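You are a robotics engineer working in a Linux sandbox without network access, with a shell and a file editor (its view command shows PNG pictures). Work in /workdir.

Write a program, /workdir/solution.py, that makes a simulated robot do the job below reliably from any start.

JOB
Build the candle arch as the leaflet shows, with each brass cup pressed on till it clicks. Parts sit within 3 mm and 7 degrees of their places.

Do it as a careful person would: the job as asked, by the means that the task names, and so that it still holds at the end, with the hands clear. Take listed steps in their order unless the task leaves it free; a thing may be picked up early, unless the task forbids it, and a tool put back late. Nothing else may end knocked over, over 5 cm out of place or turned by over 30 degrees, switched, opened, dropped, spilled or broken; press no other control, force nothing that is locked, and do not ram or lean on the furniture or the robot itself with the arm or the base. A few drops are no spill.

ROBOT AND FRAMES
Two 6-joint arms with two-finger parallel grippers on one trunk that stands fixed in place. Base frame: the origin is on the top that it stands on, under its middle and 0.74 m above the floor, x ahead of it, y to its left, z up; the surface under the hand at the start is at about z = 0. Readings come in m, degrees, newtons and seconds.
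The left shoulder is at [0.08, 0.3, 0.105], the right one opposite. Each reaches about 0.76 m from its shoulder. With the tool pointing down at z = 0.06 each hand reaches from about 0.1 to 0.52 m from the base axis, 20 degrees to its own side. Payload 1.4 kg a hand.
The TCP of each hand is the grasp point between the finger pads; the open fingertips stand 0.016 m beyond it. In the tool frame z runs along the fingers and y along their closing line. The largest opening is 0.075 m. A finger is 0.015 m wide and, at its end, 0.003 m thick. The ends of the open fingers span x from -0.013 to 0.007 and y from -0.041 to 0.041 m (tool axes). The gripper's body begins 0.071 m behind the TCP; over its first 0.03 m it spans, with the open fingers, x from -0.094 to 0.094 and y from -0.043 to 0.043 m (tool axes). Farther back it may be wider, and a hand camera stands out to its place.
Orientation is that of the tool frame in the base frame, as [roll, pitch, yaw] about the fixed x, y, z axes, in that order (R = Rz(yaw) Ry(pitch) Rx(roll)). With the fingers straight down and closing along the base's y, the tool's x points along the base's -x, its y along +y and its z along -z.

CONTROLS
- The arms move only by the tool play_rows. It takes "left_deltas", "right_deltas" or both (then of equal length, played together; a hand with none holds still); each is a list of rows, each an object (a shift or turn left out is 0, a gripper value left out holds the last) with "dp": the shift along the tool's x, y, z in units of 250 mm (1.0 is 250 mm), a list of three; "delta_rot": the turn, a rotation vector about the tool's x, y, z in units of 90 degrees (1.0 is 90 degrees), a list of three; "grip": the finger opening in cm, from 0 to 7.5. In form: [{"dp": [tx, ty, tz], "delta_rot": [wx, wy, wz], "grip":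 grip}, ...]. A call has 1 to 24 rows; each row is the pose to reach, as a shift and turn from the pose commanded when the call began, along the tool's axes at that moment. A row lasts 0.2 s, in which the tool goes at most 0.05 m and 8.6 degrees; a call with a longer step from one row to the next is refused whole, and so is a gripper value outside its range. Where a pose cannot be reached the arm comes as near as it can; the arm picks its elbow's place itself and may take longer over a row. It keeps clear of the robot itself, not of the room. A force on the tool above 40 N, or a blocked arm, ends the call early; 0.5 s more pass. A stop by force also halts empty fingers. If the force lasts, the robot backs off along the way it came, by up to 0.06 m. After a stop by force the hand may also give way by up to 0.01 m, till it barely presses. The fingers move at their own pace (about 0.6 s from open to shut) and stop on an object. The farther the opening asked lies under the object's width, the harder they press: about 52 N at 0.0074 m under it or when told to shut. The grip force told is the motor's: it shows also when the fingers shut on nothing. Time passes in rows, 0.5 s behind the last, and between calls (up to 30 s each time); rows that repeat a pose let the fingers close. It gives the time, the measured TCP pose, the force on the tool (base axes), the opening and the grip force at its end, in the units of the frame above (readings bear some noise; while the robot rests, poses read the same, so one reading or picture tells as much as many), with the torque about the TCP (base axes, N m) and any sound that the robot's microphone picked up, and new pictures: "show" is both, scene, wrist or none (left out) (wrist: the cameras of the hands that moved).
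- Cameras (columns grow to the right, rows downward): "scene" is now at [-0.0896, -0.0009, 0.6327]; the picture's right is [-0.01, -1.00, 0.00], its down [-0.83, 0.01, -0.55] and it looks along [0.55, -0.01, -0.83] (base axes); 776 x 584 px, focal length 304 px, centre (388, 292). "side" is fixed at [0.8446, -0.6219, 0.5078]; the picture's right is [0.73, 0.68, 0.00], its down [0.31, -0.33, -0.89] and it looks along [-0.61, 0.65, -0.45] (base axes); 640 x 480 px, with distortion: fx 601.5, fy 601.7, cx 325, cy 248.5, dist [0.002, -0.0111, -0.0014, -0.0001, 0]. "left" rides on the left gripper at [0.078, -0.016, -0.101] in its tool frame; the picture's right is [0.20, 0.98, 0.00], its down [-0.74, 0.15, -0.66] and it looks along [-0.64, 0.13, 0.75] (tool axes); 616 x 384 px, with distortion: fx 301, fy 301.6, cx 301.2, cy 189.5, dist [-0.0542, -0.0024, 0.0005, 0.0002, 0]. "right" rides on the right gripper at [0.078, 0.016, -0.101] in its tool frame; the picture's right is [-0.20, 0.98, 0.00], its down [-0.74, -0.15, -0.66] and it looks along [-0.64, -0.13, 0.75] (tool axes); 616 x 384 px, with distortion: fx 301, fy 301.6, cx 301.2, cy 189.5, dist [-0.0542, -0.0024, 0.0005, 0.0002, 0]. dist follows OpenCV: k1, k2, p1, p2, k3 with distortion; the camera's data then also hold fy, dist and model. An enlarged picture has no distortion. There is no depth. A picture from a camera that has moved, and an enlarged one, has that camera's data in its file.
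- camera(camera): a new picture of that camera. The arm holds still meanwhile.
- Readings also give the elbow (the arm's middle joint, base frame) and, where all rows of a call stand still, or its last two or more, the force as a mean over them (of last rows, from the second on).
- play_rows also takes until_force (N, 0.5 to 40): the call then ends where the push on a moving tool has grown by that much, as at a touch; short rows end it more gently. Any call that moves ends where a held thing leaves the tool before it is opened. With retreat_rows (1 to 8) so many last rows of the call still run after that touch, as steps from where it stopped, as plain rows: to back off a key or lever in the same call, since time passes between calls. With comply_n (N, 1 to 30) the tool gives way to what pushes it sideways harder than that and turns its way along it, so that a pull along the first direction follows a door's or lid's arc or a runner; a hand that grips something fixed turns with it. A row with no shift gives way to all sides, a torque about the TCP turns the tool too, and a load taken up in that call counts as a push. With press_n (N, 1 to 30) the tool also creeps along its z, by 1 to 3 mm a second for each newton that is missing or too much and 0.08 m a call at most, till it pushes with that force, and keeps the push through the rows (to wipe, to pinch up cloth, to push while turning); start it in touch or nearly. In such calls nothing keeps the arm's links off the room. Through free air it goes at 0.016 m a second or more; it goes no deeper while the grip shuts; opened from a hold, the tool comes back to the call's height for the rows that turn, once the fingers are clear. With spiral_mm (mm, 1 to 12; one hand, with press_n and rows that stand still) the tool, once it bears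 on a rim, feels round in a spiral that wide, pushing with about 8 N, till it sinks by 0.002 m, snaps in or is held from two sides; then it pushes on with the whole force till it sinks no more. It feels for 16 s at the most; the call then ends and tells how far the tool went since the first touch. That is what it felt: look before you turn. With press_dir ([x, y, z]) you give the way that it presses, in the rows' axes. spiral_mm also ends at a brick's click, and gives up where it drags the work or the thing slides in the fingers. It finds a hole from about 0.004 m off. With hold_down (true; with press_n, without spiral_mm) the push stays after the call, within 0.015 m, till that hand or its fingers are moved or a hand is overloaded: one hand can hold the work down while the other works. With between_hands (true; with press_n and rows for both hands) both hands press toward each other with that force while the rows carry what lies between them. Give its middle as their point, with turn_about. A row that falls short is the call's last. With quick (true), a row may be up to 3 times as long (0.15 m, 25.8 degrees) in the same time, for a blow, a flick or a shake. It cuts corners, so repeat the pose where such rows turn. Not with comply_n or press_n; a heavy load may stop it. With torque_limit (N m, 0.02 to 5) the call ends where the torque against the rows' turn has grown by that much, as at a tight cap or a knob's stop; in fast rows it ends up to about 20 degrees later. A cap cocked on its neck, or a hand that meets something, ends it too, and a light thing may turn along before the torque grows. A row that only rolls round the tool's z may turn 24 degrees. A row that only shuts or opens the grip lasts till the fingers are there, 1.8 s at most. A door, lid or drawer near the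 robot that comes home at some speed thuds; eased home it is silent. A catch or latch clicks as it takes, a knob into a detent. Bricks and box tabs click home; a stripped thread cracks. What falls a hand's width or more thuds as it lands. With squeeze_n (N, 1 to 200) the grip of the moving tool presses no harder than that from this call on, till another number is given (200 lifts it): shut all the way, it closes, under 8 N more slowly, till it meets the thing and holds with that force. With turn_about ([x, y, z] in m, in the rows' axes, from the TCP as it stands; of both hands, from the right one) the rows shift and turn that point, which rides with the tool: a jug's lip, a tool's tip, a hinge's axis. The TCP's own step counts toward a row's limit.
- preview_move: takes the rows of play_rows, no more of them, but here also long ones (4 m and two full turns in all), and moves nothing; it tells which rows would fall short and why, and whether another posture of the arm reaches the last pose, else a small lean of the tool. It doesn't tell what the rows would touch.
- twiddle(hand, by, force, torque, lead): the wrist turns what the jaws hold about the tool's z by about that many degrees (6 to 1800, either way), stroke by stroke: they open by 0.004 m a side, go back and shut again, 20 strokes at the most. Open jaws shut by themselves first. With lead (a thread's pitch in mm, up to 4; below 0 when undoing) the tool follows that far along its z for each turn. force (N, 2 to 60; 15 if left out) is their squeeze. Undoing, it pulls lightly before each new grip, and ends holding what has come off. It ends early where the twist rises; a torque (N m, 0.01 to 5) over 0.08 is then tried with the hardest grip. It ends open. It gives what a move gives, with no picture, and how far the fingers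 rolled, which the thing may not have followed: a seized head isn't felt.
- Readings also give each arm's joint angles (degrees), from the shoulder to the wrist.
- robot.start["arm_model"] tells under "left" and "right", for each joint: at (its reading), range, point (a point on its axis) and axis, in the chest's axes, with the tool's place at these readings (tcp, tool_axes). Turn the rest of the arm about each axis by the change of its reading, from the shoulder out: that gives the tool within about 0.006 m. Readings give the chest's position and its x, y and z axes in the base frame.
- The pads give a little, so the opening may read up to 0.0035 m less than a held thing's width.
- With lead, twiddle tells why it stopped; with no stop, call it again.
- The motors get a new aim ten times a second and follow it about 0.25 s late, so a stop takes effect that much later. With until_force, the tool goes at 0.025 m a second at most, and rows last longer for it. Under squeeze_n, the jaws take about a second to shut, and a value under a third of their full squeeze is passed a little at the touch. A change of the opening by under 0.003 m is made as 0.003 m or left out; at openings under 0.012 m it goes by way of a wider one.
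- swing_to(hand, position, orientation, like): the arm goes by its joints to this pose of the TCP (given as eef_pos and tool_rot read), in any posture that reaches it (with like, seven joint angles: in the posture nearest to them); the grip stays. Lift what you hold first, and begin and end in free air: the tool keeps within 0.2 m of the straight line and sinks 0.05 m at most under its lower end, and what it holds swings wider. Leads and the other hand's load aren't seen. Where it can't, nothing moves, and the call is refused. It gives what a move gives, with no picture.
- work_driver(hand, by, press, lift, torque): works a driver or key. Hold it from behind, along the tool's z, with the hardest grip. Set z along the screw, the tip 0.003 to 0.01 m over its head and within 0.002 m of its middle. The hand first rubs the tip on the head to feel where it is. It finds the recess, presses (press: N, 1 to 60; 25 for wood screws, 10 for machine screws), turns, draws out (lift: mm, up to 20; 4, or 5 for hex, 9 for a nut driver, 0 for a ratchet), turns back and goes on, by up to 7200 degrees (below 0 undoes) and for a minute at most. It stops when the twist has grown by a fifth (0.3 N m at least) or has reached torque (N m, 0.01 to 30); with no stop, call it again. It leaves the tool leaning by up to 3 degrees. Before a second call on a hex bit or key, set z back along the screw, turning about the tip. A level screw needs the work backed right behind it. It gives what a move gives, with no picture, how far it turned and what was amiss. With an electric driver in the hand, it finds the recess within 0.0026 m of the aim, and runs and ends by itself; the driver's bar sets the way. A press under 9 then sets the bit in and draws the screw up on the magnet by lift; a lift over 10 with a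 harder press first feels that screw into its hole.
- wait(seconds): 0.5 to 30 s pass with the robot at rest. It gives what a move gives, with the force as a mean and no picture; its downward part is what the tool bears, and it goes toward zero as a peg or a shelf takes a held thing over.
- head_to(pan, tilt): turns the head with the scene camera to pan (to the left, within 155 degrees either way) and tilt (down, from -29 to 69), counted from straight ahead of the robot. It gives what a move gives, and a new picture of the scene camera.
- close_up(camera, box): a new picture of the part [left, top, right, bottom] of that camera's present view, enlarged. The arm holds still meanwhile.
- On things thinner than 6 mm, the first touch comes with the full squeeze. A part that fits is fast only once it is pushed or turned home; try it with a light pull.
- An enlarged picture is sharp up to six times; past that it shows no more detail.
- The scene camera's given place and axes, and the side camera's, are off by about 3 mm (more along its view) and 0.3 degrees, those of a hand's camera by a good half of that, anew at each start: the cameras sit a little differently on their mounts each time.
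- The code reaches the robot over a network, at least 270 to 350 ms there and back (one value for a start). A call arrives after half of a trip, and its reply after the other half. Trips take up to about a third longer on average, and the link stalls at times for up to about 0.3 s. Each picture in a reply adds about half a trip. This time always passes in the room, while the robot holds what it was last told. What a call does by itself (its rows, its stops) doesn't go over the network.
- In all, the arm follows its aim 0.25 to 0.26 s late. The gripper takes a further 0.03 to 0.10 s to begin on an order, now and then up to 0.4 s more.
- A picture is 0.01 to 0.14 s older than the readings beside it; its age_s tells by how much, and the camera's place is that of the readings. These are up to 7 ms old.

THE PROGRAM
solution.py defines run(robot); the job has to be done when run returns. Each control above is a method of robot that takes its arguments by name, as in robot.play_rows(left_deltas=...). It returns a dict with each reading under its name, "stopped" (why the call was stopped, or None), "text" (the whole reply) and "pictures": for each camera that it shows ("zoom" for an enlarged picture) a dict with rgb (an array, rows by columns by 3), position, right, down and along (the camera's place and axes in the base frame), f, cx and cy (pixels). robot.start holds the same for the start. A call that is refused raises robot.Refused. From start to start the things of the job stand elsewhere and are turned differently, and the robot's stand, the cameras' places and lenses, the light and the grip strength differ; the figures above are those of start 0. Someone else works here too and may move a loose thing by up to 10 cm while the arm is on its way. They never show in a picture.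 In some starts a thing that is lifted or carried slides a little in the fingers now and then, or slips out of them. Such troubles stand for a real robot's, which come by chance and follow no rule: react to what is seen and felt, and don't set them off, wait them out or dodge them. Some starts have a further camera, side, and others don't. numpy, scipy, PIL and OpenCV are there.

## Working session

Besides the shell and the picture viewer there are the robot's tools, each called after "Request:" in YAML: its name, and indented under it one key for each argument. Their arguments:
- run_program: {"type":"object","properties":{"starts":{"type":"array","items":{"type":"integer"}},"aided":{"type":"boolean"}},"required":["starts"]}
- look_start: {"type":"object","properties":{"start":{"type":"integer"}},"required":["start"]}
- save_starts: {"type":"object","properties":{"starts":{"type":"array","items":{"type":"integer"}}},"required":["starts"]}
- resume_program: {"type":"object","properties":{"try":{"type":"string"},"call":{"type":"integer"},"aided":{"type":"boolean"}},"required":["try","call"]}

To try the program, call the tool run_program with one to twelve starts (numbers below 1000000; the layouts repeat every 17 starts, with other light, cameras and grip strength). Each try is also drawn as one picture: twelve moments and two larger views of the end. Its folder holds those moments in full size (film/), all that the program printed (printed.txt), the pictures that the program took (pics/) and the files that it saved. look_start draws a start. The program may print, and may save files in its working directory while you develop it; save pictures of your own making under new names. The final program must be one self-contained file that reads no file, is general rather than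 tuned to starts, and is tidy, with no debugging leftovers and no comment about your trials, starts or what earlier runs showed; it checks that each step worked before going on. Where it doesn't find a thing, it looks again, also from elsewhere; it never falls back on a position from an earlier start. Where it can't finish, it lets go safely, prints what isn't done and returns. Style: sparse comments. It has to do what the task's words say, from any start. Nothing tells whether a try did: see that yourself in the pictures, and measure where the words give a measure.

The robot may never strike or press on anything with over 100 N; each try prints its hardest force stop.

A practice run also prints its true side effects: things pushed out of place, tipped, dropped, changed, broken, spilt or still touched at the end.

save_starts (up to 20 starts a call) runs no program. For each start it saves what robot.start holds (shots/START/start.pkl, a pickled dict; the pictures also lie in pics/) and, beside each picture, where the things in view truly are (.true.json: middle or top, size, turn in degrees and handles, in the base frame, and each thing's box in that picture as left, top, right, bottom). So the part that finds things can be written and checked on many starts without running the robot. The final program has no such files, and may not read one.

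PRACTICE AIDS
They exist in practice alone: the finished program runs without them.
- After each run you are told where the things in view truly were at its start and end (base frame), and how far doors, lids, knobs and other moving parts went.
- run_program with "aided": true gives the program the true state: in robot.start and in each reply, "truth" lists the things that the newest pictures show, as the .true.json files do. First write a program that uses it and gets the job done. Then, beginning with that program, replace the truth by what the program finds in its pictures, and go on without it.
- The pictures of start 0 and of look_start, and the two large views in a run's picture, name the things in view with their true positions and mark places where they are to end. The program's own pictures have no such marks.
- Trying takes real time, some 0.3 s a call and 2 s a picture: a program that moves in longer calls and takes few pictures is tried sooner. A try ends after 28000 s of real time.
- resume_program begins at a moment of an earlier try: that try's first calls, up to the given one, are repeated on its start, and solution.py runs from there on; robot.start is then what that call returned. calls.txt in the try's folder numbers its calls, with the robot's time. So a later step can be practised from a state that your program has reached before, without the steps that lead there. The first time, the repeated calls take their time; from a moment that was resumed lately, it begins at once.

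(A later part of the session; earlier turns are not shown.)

```bash
cd /workdir && ls dev dev/src runs && cat dev/src/10_base.py dev/src/20_things.py
```

```text
dev:
__pycache__
arch.py
arch_v1.py
arm0.py
build.py
cal.pkl
cal1.py
cal2.pkl
cal2.py
cal3.py
cal4.py
col1.py
collect1.py
collect2.py
core.py
data.py
find0.png
find1.png
find10.png
find11.png
find13.png
find14.png
find16.png
find2.png
find3.png
find6.png
find7.png
find9.png
fingers.py
footgeo.py
fric.py
kerr.pkl
kerr.py
kfit.py
kfit2.py
kin.py
layouts.py
m.png
m0.png
m1.png
m2.png
m4.png
m5.png
m8.png
mont.py
mv.py
rec.py
src
stiff.py
t1.py
t_find.py
tools.py
v1.py
v2.py
vis0.py
world0.pkl
world1.pkl
world10.pkl
world11.pkl
world13.pkl
world14.pkl
world16.pkl
world2.pkl
world3.pkl
world6.pkl
world7.pkl
world9.pkl

dev/src:
10_base.py
20_things.py
30_view.py
40_fit.py
50_arm.py
60_world.py

runs:
002_start0
003_start0
004_start4
004_start5
004_start8
005_start4
006_start4
007_start5
008_start0
008_start2
009_start0
010_start0
010_start1
010_start10
010_start11
010_start13
010_start14
010_start16
010_start2
010_start3
010_start6
010_start7
010_start9
011_start5
"""Builds the candle arch. Lengths are in mm, angles in radians, poses are 4x4 matrices."""
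import cv2
import numpy as np
from scipy.optimize import linear_sum_assignment
from scipy.spatial.transform import Rotation

DEG = np.pi / 180
X, Y, Z = range(3)


class Trouble(Exception):
    """A step that did not work out."""


# ---------------------------------------------------------------- poses

def turn(axis, angle):
    angle = np.asarray(angle, float)
    pose = np.tile(np.eye(4), angle.shape + (1, 1))
    i, j = (axis + 1) % 3, (axis + 2) % 3
    pose[..., i, i] = pose[..., j, j] = np.cos(angle)
    pose[..., j, i] = np.sin(angle)
    pose[..., i, j] = -np.sin(angle)
    return pose


def shift(x=0, y=0, z=0):
    place = np.stack(np.broadcast_arrays(x, y, z), -1)
    pose = np.tile(np.eye(4), place.shape[:-1] + (1, 1))
    pose[..., :3, 3] = place
    return pose


def frame(axes, place):
    pose = shift(*place)
    u, _, v = np.linalg.svd(axes)
    pose[:3, :3] = u @ v
    return pose


def inverse(pose):
    return np.linalg.inv(pose)


def carry(pose, points):
    return np.asarray(points) @ np.swapaxes(pose[..., :3, :3], -1, -2) + pose[..., None, :3, 3]


def point(pose, x=0, y=0, z=0):
    return pose[..., :3, :] @ np.array([x, y, z, 1.])


def nudged(pose, step):
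    """The pose shifted by step[:3] and turned by step[3:] about its own origin, in outer axes."""
    pose = pose.copy()
    pose[:3, :3] = cv2.Rodrigues(np.array(step[3:], float))[0] @ pose[:3, :3]
    pose[:3, 3] += step[:3]
    return pose


def offset(a, b):
    """The step that nudges pose a to pose b."""
    spin = Rotation.from_matrix(b[..., :3, :3] @ np.swapaxes(a[..., :3, :3], -1, -2)).as_rotvec()
    return np.concatenate([b[..., :3, 3] - a[..., :3, 3], spin], -1)


def norm(v):
    return np.linalg.norm(v, axis=-1)


def unit(v):
    return v / (norm(v)[..., None] + 1e-12)


def grid(*axes):
    return [a.ravel() for a in np.meshgrid(*axes, indexing='ij')]


def heading(pose, axis=X):
    return np.arctan2(pose[..., 1, axis], pose[..., 0, axis])


def lean(pose):
    return np.arccos(np.clip(pose[..., 2, 2], -1, 1))


def raised(pose, height):
    return shift(z=height) @ pose


# ---------------------------------------------------------------- kinematics, in the frame of an arm's base

JOINT_AXES = (Z, Y, Y, Y, Z, X)
LINKS = ((0, 0, 0), (20, 0, 104.9), (0, 0, 264), (245, 0, 60), (74, 0, 0), (0, 0, 0))
FLANGE = shift(166.3, 0, -44) @ turn(Y, 90 * DEG)
LIMITS = np.array([[-147, -87, -68, -88, -88, -118], [147, 117, 83, 88, 88, 118]]) * DEG
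DOWN = turn(Y, np.pi)


def chain(q):
    """Frames of the six joints and of the tool."""
    frames, pose = [], np.eye(4)
    for j, link in enumerate(LINKS):
        pose = pose @ shift(*link) @ turn(JOINT_AXES[j], q[..., j])
        frames.append(pose)
    return frames + [pose @ FLANGE]


def solve(tool):
    """Joint angles for tool poses; nan where the wrist is out of reach."""
    wrist = tool @ inverse(FLANGE)
    x, y, z = np.moveaxis(wrist[..., :3, 3], -1, 0)
    yaw = np.arctan2(y, x)
    w = turn(Z, -yaw) @ wrist
    pitch = np.arctan2(-w[..., 2, 0], w[..., 0, 0])
    out = np.hypot(x, y) - LINKS[1][0] - LINKS[4][0] * np.cos(pitch)
    up = z - LINKS[1][2] + LINKS[4][0] * np.sin(pitch)
    upper, fore, span = LINKS[2][2], np.hypot(LINKS[3][0], LINKS[3][2]), np.hypot(out, up)
    with np.errstate(invalid='ignore'):
        shoulder = np.arctan2(out, up) - np.arccos((upper ** 2 + span ** 2 - fore ** 2) / (2 * upper * span))
        elbow = np.arccos((span ** 2 - upper ** 2 - fore ** 2) / (2 * upper * fore))
    elbow = elbow - np.arctan2(LINKS[3][0], LINKS[3][2])
    return np.stack([yaw, shoulder, elbow, pitch - shoulder - elbow, np.arcsin(np.clip(w[..., 1, 0], -1, 1)),
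                     np.arctan2(-w[..., 1, 2], w[..., 1, 1])], -1)


def jacobian(frames, at):
    """How a point on the tool moves with each joint."""
    return np.array([np.cross(f[:3, axis], at - f[:3, 3]) for f, axis in zip(frames, JOINT_AXES)]).T
# ---------------------------------------------------------------- shapes

def turned(*profile, x=0, y=0):
    a = np.arange(24) * 15 * DEG
    return np.vstack([np.c_[x + r * np.cos(a), y + r * np.sin(a), np.full(24, z)] for r, z in profile])


def block(x, y, length, width, *heights):
    u, v, z = grid(np.linspace(-.5, .5, 2 + int(length // 40)), np.linspace(-.5, .5, 2 + int(width // 40)), heights)
    return np.c_[x + u * length, y + v * width, z]


def plate(outline):
    return np.array([(x, y, z) for x, z in outline for y in (-6, 6)], float)


def solid(points):
    """Middle, half sizes and corner radius of the box or cylinder around the points."""
    middle, half = (points.max(0) + points.min(0)) / 2, np.ptp(points, axis=0) / 2
    radius = half[0] * (norm((points - middle)[:, :2]).max() < half[0] + .1)
    return middle, half - (radius, radius, 0), radius


class Shape:
    """Convex pieces, each with a colour. Flat pieces hide nothing.

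    A part can rest at the tilts in `rests`, and be gripped at each (height, width, spin) in `grips`.
    """

    def __init__(self, name, colour, pieces, flat=(), rests=(), grips=(), spins=36):
        self.name, self.colour, self.flat = name, colour, len(flat)
        self.pieces = list(flat) + [piece if isinstance(piece, tuple) else (colour, piece) for piece in pieces]
        self.points = np.vstack([points for _, points in self.pieces])
        self.height = self.points[:, 2].max()
        self.size = norm(self.points - (0, 0, self.height / 2)).max()
        self.solids = [solid(points) for colour, points in self.pieces if colour != 'hole']
        self.rests, self.grips = np.array(rests) * DEG, grips
        self.spins = turn(Z, np.arange(spins) * 2 * np.pi / spins)


def column(name, n, heights):
    return Shape(f'{name} column', 'red', [('beech', turned((4.5, 0), (6, 3), (6, 16))),
                                           turned((11, 16), (11, 20.5), (7.8, 22.5)),
                                           turned((7.8, 22.5), (11, 29), (11, n - 19), (7.8, n - 13)),
                                           turned((7.8, n - 13), (11, n - 11), (11, n - 7)),
                                           ('beech', turned((4.5, n - 7), (4.5, n - 2), (3.2, n)))],
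                 rests=(0, 90), grips=[(height, 22, 0) for height in heights])


def star_pieces():
    a = np.arange(12) * 36 * DEG
    r = np.where(np.arange(12) % 2, 12, 24)
    rim = np.c_[r * np.sin(a), 38 + r * np.cos(a)]
    return [TAB, plate([(-3.8, 16), (3.8, 16), (-3.8, 28), (3.8, 28)])] + \
        [plate([(0, 38), *rim[k:k + 3]]) for k in range(1, 10, 2)]


def heart_pieces():
    a = np.arange(16) * 22.5 * DEG
    lobe = [(0, 18), (8, 18), *np.c_[10.5 + 10.5 * np.cos(a), 41.5 + 10.5 * np.sin(a)]]
    return [TAB, plate([(-8, 16), (8, 16), (-8, 20), (8, 20)]), plate(lobe), plate(lobe) * (-1, 1, 1)]


TAB = np.vstack([block(0, 0, 13, 9, 0), block(0, 0, 16, 12, 3, 16)])
SHORT, MEDIUM, TALL = column('short', 54, (33, 39)), column('medium', 78, (45, 57, 34)), column('tall', 104, (62, 82, 42))
STAR = Shape('star', 'yellow', star_pieces(), rests=(0, 90), grips=[(36, 12, 0), (45.4, 45.7, 90)], spins=2)
HEART = Shape('heart', 'white', heart_pieces(), rests=(0, 90), grips=[(33, 12, 0), (41.5, 42, 90)], spins=2)
CUP = Shape('cup', 'brass', [turned((r, low), (r, high)) for r, low, high in ((10, 0, 9), (20, 9, 10.5), (13, 10.5, 27))],
            rests=(0, 48, 113, 180), grips=[(20, 26, 0), (22.5, 26, 0), (2.5, 20, 0)])
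CANDLE = Shape('candle', 'white', [turned((8.5, 0), (10, 3), (10, 76), (7, 81), (2, 84))],
               rests=(0, 90), grips=[(48, 20, 0), (64, 20, 0), (34, 20, 0)])
KIT = {STAR: 1, HEART: 2, SHORT: 2, MEDIUM: 2, TALL: 1, CUP: 5, CANDLE: 5}

FOOT_TOP, TRAY_TOP = 28, 8
HOLES = [(x, 17) for x in (-120, 120, -60, 60, 0)]
SLOTS = [(x, -27) for x in (0, -90, 90)]
FOOT = Shape('foot', 'green', [], [('green', block(0, 0, 310, 90, 3, FOOT_TOP))]
             + [('hole', turned((6.2, FOOT_TOP), x=x, y=y)) for x, y in HOLES]
             + [('hole', block(x, y, 16.6, 12.6, FOOT_TOP)) for x, y in SLOTS])

COLUMN_HOLDERS = [(0, 0), (-85, 0), (85, 0), (-45, 68), (45, 68)]
PLATE_HOLDERS = [(-80, -68), (0, -68), (80, -68)]
CANDLE_HOLDERS = [(x, 70) for x in (-96, -48, 0, 48, 96)]
CUP_PEGS = [(-42, -5), (42, -5), (-82, -72), (0, -72), (82, -72)]
SLAB = [('slate', block(0, 0, 240, 210, 0, TRAY_TOP))]
WOOD_TRAY = Shape('wood tray', 'slate', [
    piece for x, y in COLUMN_HOLDERS for piece in (block(x, y, 24, 24, 8, 21), ('hole', turned((7, 21), x=x, y=y)))] + [
    piece for x, y in PLATE_HOLDERS for piece in (block(x, y, 28, 24, 8, 21), ('hole', block(x, y, 18, 14, 21)))], SLAB)
CANDLE_TRAY = Shape('candle tray', 'slate', [
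    piece for x, y in CANDLE_HOLDERS for piece in (block(x, y, 32, 32, 8, 25), ('hole', turned((11, 25), x=x, y=y)))] + [
    ('beech', turned((4, 8), (4, 14), (3, 15), x=x, y=y)) for x, y in CUP_PEGS], SLAB)
STOCK = {WOOD_TRAY: list(zip((HEART, STAR, HEART, TALL), PLATE_HOLDERS + COLUMN_HOLDERS)),
         CANDLE_TRAY: [(CANDLE, holder) for holder in CANDLE_HOLDERS]}

LEAFLET_LEAN = turn(Y, 32 * DEG)
LEAFLET = Shape('leaflet', 'other', [block(14, 0, 36, 435, -4, 150, 308)])
BASKET = Shape('basket', 'other', [block(0, 0, 274, 178, 0, 80), block(0, 0, 210, 130, 80, 108)])
POLE = Shape('pole', 'robot', [turned((25, 0), (25, 560)), turned((55, -10), (55, 40))])
PLINTH = Shape('plinth', 'robot', [turned((42, 0), (42, 145)), block(0, 0, 76, 204, 0, 6)])
UPPER_ARM = Shape('upper arm', 'robot', [block(0, 0, 76, 76, -30, 130, 300)])
PALM = Shape('palm', 'robot', [block(-42, 0, 102, 120, -60, -110)])
FINGER_CUTS = [[(x, y, z) for x in (back, 8.1) for y in (inner, outer)] for z, inner, outer, back in (
    (13.6, -.45, 1.75, -3.9), (1.6, -.25, 3.9, -15.8), (-13.9, .55, 6.7, -29.5), (-48, 3.4, 21, -63), (-57, 3.2, 24, -69))]
FINGERS = {side: Shape('finger', 'robot', [np.vstack(FINGER_CUTS[k:k + 3]) * (1, side, 1) for k in range(3)]) for side in (1, -1)}


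# ---------------------------------------------------------------- things

class Unknown:
    """Small errors to be estimated, with their expected sizes."""

    def __init__(self, *sigma):
        self.sigma = np.array(sigma, float)
        self.value = np.zeros(len(sigma))


def wobble(side, up, tip, spin):
    return Unknown(side, side, up, tip * DEG, tip * DEG, spin * DEG)


class Body:
    """A pose, given in the frame of its parent, with an error that may be estimated."""

    def __init__(self, base, error=None, parent=None):
        self.put(base, error, parent)

    def put(self, base, error=None, parent=None):
        self.base, self.error, self.parent = base, error or wobble(0, 0, 0, 0), parent

    def expect(self, error):
        """Keeps the present estimate, with a fresh error."""
        self.put(self.local, error, self.parent)

    @property
    def local(self):
        return nudged(self.base, self.error.value)

    @property
    def pose(self):
        return self.parent.pose @ self.local if self.parent else self.local

    @property
    def unknowns(self):
        return [self.error] + (self.parent.unknowns if self.parent else [])


class Thing(Body):
    """A shape at a pose. Its lowest `sunk` mm are hidden in a seat."""

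    def __init__(self, shape, base, error=None, parent=None, sunk=0):
        super().__init__(base, error, parent)
        self.shape, self.sunk = shape, sunk

    @property
    def middle(self):
        return point(self.pose, z=self.shape.height / 2)

    @property
    def top(self):
        return carry(self.pose, self.shape.points)[:, 2].max()


def clearance(balls, things, far=40):
    """For each row of balls (x, y, z, radius), the least distance to the things."""
    flat, room = balls.reshape(-1, 4), np.full(balls[..., 0].size, float(far))
    for thing in things:
        low = np.flatnonzero(flat[:, 2] - flat[:, 3] < thing.top + far)
        near = low[norm(flat[low, :3] - thing.middle) < thing.shape.size + flat[low, 3] + far]
        local = carry(inverse(thing.pose), flat[near, :3])
        for middle, half, radius in thing.shape.solids if len(near) else ():
            x, y, z = (abs(local - middle) - half).T
            side = np.hypot(np.maximum(x, 0), np.maximum(y, 0)) - radius
            room[near] = np.minimum(room[near], np.hypot(np.maximum(side, 0), np.maximum(z, 0)) - flat[near, 3])
    return room.reshape(balls.shape[:-1]).min(-1)


def carry_balls(pose, balls):
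    centres = carry(pose, balls[..., :3])
    return np.concatenate([centres, np.broadcast_to(balls[..., 3:], centres.shape[:-1] + (1,))], -1)
```

```bash
cd /workdir && cat dev/src/30_view.py dev/src/40_fit.py
```

```text
# ---------------------------------------------------------------- pictures

def ramp(value, zero, one):
    return np.clip((value - zero) / (one - zero), 0, 1)


def sample(image, uv):
    flat = uv.reshape(-1, 2).astype(np.float32)
    rows = np.resize(flat, (len(flat) // 4096 + 1, min(4096, max(1, len(flat))), 2))
    values = cv2.remap(image, rows, None, cv2.INTER_LINEAR, borderMode=cv2.BORDER_REPLICATE)
    return values.reshape((-1,) + image.shape[2:])[:len(flat)].reshape(uv.shape[:-1] + image.shape[2:])


def colour_maps(rgb):
    """How much each pixel looks like each material, judged against the wood of the table."""
    r, g, b = np.log(cv2.GaussianBlur(rgb.astype(np.float32), (0, 0), .8) + 8).transpose(2, 0, 1)
    warm, gold = r - g, g - b
    wood = (abs(warm - .3) < .14) & (abs(gold - .38) < .17) & (r > 4.4)
    if wood.mean() > .04:
        cast = np.clip((.29, .37) - np.percentile([warm[wood], gold[wood]], 60, axis=1), -.04, .04)
        warm, gold, r = warm + cast[0], gold + cast[1], r + 5.2 - np.median(r[wood])
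    red, brass, pale = ramp(warm - gold, .1, .5), ramp(gold, .55, .9), ramp(warm + gold, .55, .35)
    maps = {'red': red, 'brass': brass, 'yellow': ramp(gold, .5, .8), 'hole': g / -.6, 'robot': r / -.6,
            'green': ramp(warm, .2, -.12), 'slate': ramp(warm + gold, .5, .15) * ramp(r, 5.3, 5.05),
            'white': pale * ramp(r + 1.5 * np.clip(warm + gold, 0, .25), 4.8, 5.05) * ramp(warm, -.12, -.04),
            'beech': ramp(warm + gold, .15, .35) * (1 - red) * (1 - brass), 'wood': (1 - pale) * (1 - red) * (1 - brass)}
    return {colour: image.astype(np.float16) for colour, image in maps.items()}


class View(Body):
    """A picture without distortion. `cover` holds the robot's own parts in it."""

    def __init__(self, picture, base, error, parent=None, cover=()):
        super().__init__(base, error, parent)
        self.cover = list(cover)
        self.f, self.centre = picture['f'], np.array([picture['cx'], picture['cy']])
        self.rgb = picture['rgb']
        if 'dist' in picture:
            lens = np.array([[self.f, 0, self.centre[0]], [0, picture['fy'], self.centre[1]], [0, 0, 1]])
            ideal = lens.copy()
            ideal[1, 1] = self.f
            self.rgb = cv2.undistort(self.rgb, lens, np.array(picture['dist']), None, ideal)
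        self.size = np.array(self.rgb.shape[1::-1])
        self.light = cv2.GaussianBlur((self.rgb.astype(np.float32) / 255) ** 2.2, (0, 0), .7)
        self.maps = colour_maps(self.rgb)

    def pixels(self, local):
        return local[..., :2] / np.maximum(local[..., 2:], 1) * self.f + self.centre

    def project(self, points):
        return self.pixels(carry(inverse(self.pose), points))

    def looks(self, colour, uv):
        u, v = np.moveaxis(np.clip(uv + .5, 0, self.size - 1).astype(int), -1, 0)
        return self.maps[colour][v, u].astype(np.float32)

    def contrast(self, colour, uv, across):
        return np.clip(self.looks(colour, uv - across) - self.looks(colour, uv + across), 0, 1)

    def shows(self, uv, margin=2):
        return ((uv >= margin) & (uv <= self.size - 1 - margin)).all(-1)

    def ground(self, uv, z=0):
        pose = self.pose
        rays = np.c_[(uv - self.centre) / self.f, np.ones(len(uv))] @ pose[:3, :3].T
        return pose[:3, 3] + rays * ((z - pose[2, 3]) / np.minimum(rays[:, 2:], -1e-3))


class Drawing:
    """The things as a view should show them, painted piece by piece from far to near."""

    def __init__(self, view, things):
        eye, back = view.pose[:3, 3], inverse(view.pose)
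        self.view, self.pieces = view, []
        for thing in list(things) + view.cover:
            pose = thing.pose
            to_camera, to_world = back @ pose, shift(*-eye) @ pose
            for k, (colour, points) in enumerate(thing.shape.pieces):
                if thing.sunk:
                    if points[:, 2].max() <= thing.sunk:
                        continue
                    points = np.maximum(points, (-np.inf, -np.inf, thing.sunk))
                x, y, z = to_world[:3, :3] @ points.mean(0) + to_world[:3, 3]
                far = np.hypot(x, y) + .2 * abs(z)
                if k < thing.shape.flat:
                    far = 1e5 - 100 * points[:, 2].max() - k
                local = points @ to_camera[:3, :3].T + to_camera[:3, 3]
                ahead = local[:, 2] > 8
                uv = view.pixels(local[ahead]).astype(np.float32)
                if len(uv) > 2 and (uv.max(0) > 0).all() and (uv.min(0) < view.size).all():
                    hull = cv2.convexHull(uv, returnPoints=False).ravel()
                    self.pieces.append((-far if colour != 'robot' else 0, thing, colour, points[ahead][hull], uv[hull]))
        self.pieces.sort(key=lambda piece: piece[0])
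        self.index = np.full(view.size[::-1], -1, np.int16)
        for k, piece in enumerate(self.pieces):
            cv2.fillConvexPoly(self.index, (piece[4] * 16).astype(np.int32), k, shift=4)

    def mask(self, test):
        return np.array([test(piece[1], piece[2]) for piece in self.pieces] + [False])[self.index]

    def edges(self, things):
        """Visible points on the outlines of the things, where the colour changes."""
        view, found = self.view, {}
        colours = np.array([piece[2] for piece in self.pieces] + [''])
        for k, (_, thing, colour, points, uv) in enumerate(self.pieces):
            if thing not in things:
                continue
            run = np.roll(uv, -1, 0) - uv
            way = np.r_[0, np.cumsum(np.minimum(norm(run), 600))]
            count = int(np.clip(way[-1] / 3, 8, 160 if colour in ('green', 'slate') else 50))
            side, share = np.divmod(np.interp((np.arange(count) + .5) * way[-1] / count, way, np.arange(len(way))), 1)
            side = side.astype(int)
            at = points[side] + share[:, None] * (np.roll(points, -1, 0) - points)[side]
            normal, seen = unit(run[side, ::-1] * (1, -1)), view.project(carry(thing.pose, at))
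            u, v = np.clip(seen + .5 + normal * np.array([-1.5, 2.5])[:, None, None], 0, view.size - 1).astype(int).T
            inner, outer = self.index[v, u].T
            keep = view.shows(seen, 5) & (colours[inner] == colour) & (colours[outer] != colour) & (outer < k)
            found.setdefault((thing, colour), []).append(np.c_[at, normal][keep])
        found = {key: np.vstack(rows) for key, rows in found.items()}
        return [Outline(view, *key, rows[:, :3], rows[:, 3:]) for key, rows in found.items() if len(rows)]


class Outline:
    """Edge points of one colour on one thing in one view."""

    def __init__(self, view, thing, colour, points, normal):
        self.view, self.thing, self.colour, self.normal = view, thing, colour, normal
        eye, pose = view.pose, thing.pose
        world = carry(pose, points)
        local = carry(inverse(eye), world)
        self.uv, self.scale = view.pixels(local), view.f / local[:, 2]
        flow = (eye[:3, :2].T - (local[:, :2] / local[:, 2:])[..., None] * eye[:3, 2]) * self.scale[:, None, None]
        self.flows = {thing: np.concatenate([flow, np.cross((world - pose[:3, 3])[:, None], flow)], -1),
                      view: -np.concatenate([flow, np.cross((world - eye[:3, 3])[:, None], flow)], -1)}

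    def match(self, reach):
        """How many pixels out the real edge lies, and how sure that is."""
        view, normal = self.view, self.normal[:, None]
        reach = np.maximum(2.5, reach * self.scale)[:, None]
        steps = np.arange(-np.ceil(reach.max()) - 2, np.ceil(reach.max()) + 2.1, .5)
        line = self.uv[:, None] + normal * steps[:, None]
        profile = sum(sample(view.light, line + k * normal[..., ::-1] * (1, -1)) for k in (-1, 0, 1)) / 3
        slope = norm(profile[:, 3:] - profile[:, :-3]) / (norm(profile).mean(1, keepdims=True) + .01)
        steps, line = steps[1:-2] + .25, line[:, 1:-2] + normal / 4
        right = view.contrast(self.colour, line, 2.2 * normal) + .3 * (self.colour in ('beech', 'white'))
        peak = (slope >= np.roll(slope, 1, 1)) & (slope > np.roll(slope, -1, 1)) & (abs(steps) <= reach)
        score = peak * ramp(slope, .04, .14) * ramp(right, .12, .45)
        rows, best = np.arange(len(line)), (score * np.sqrt(slope) * np.exp(-(steps / reach) ** 2)).argmax(1)
        best = np.clip(best, 1, len(steps) - 2)
        before, top, after = (slope[rows, best + k] for k in (-1, 0, 1))
        miss = steps[best] + np.clip((before - after) / np.minimum(before - 2 * top + after, -1e-6) / 4, -.5, .5)
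        return miss, score[rows, best]
# ---------------------------------------------------------------- fitting

RANDOM = np.random.default_rng(0)


def climb(score, seeds, spread, rounds=5, count=400, shrink=.6):
    """Random search around the best seeds so far. Gives the best point and its score."""
    spread, values = np.array(spread, float), score(seeds)
    for _ in range(rounds):
        best = np.argsort(-values)[:8]
        tries = seeds[RANDOM.choice(best, count)] + RANDOM.normal(size=(count, len(spread))) * spread
        seeds, values = np.vstack([seeds[best], tries]), np.r_[values[best], score(tries)]
        spread *= shrink
    return seeds[values.argmax()], values.max()


class Fit:
    """Adjusts unknowns until the outlines of the things lie on the edges in the views."""

    def __init__(self, views, things, unknowns, others=()):
        self.views, self.things = views, things
        self.scene = [thing for thing in dict.fromkeys([*things, *others]) if thing.shape.colour != 'robot']
        self.free = [(u, k) for u in dict.fromkeys(unknowns) for k in np.flatnonzero(u.sigma)]
        self.support, self.spread = {}, None

    def value(self):
        return np.array([u.value[k] / u.sigma[k] for u, k in self.free])

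    def step(self, change):
        for (u, k), amount in zip(self.free, change):
            u.value[k] += amount * u.sigma[k]

    def basis(self, body):
        pose, unknowns, basis = body.pose, body.unknowns, np.zeros((6, len(self.free)))
        for column, (u, k) in enumerate(self.free):
            if u in unknowns:
                u.value[k] += .01 * u.sigma[k]
                basis[:, column] = offset(pose, body.pose) / .01
                u.value[k] -= .01 * u.sigma[k]
        return basis

    def outlines(self):
        """Each outline, with the pixels that its points move for each unknown."""
        outlines = [o for view in self.views for o in Drawing(view, self.scene).edges(self.things)]
        bases = {body: self.basis(body) for body in {body for o in outlines for body in o.flows}}
        return [(o, sum(flow @ bases[body] for body, flow in o.flows.items())) for o in outlines]

    def search(self, *widths):
        """Coarse search, with edges taken as that many mm wide in turn."""
        spread = 1.
        for width in widths:
            outlines = self.outlines()
            thin, value = 1 + sum(len(o.uv) for o, _ in outlines) // 700, self.value()

            def score(changes):
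                total = -.002 * ((value + changes) ** 2).sum(1)
                for o, flow in outlines:
                    uv = o.uv[::thin] + np.einsum('nik,ck->cni', flow[::thin], changes, optimize=True)
                    across = (o.normal * np.maximum(2, width * o.scale)[:, None])[::thin]
                    total += o.view.contrast(o.colour, uv, across).sum(1) * thin / points
                return total
            points = sum(len(o.uv) for o, _ in outlines)
            seeds = np.vstack([0 * value, RANDOM.normal(size=(900, len(value))) * spread])
            self.step(climb(score, seeds, [spread / 2.5] * len(value), 3, 300)[0])
            spread /= 3
        return self

    def refine(self, *reaches):
        """Least squares, looking for each edge within that many mm in turn."""
        for reach in reaches:
            outlines = self.outlines()
            self.support = {}
            if not outlines:
                break
            slope = np.vstack([np.einsum('ni,nik->nk', o.normal, flow) for o, flow in outlines])
            miss, sure = np.hstack([o.match(reach) for o, _ in outlines])
            scale = np.hstack([o.scale for o, _ in outlines])
            noise, slack = np.hypot(1, .45 * scale), np.hypot(.9, .4 * reach * scale)
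            value, change = self.value(), np.zeros(len(self.free))
            for _ in range(6):
                weight = sure / (1 + ((miss - slope @ change) / slack) ** 2) ** 2
                pull = slope.T * (weight / noise ** 2)
                self.spread = np.linalg.inv(pull @ slope + np.eye(len(value)))
                change = self.spread @ (pull @ miss - value)
            self.step(change)
            close = sure * (abs(miss - slope @ change) < np.hypot(1.3, .6 * scale))
            for (o, _), hits in zip(outlines, np.split(close, np.cumsum([len(o.uv) for o, _ in outlines]))):
                self.support[o.view, o.thing, o.colour] = hits
        return self

    def share(self, thing=None, view=None, colour=None):
        """The share of the expected edge points that was found."""
        hits = [h for key, h in self.support.items() if all(a is None or a == b for a, b in zip((view, thing, colour), key))]
        return sum(map(np.sum, hits)) / (sum(map(len, hits)) + 4)

    def doubt(self, body):
        basis = self.basis(body)
        return basis @ self.spread @ basis.T
```

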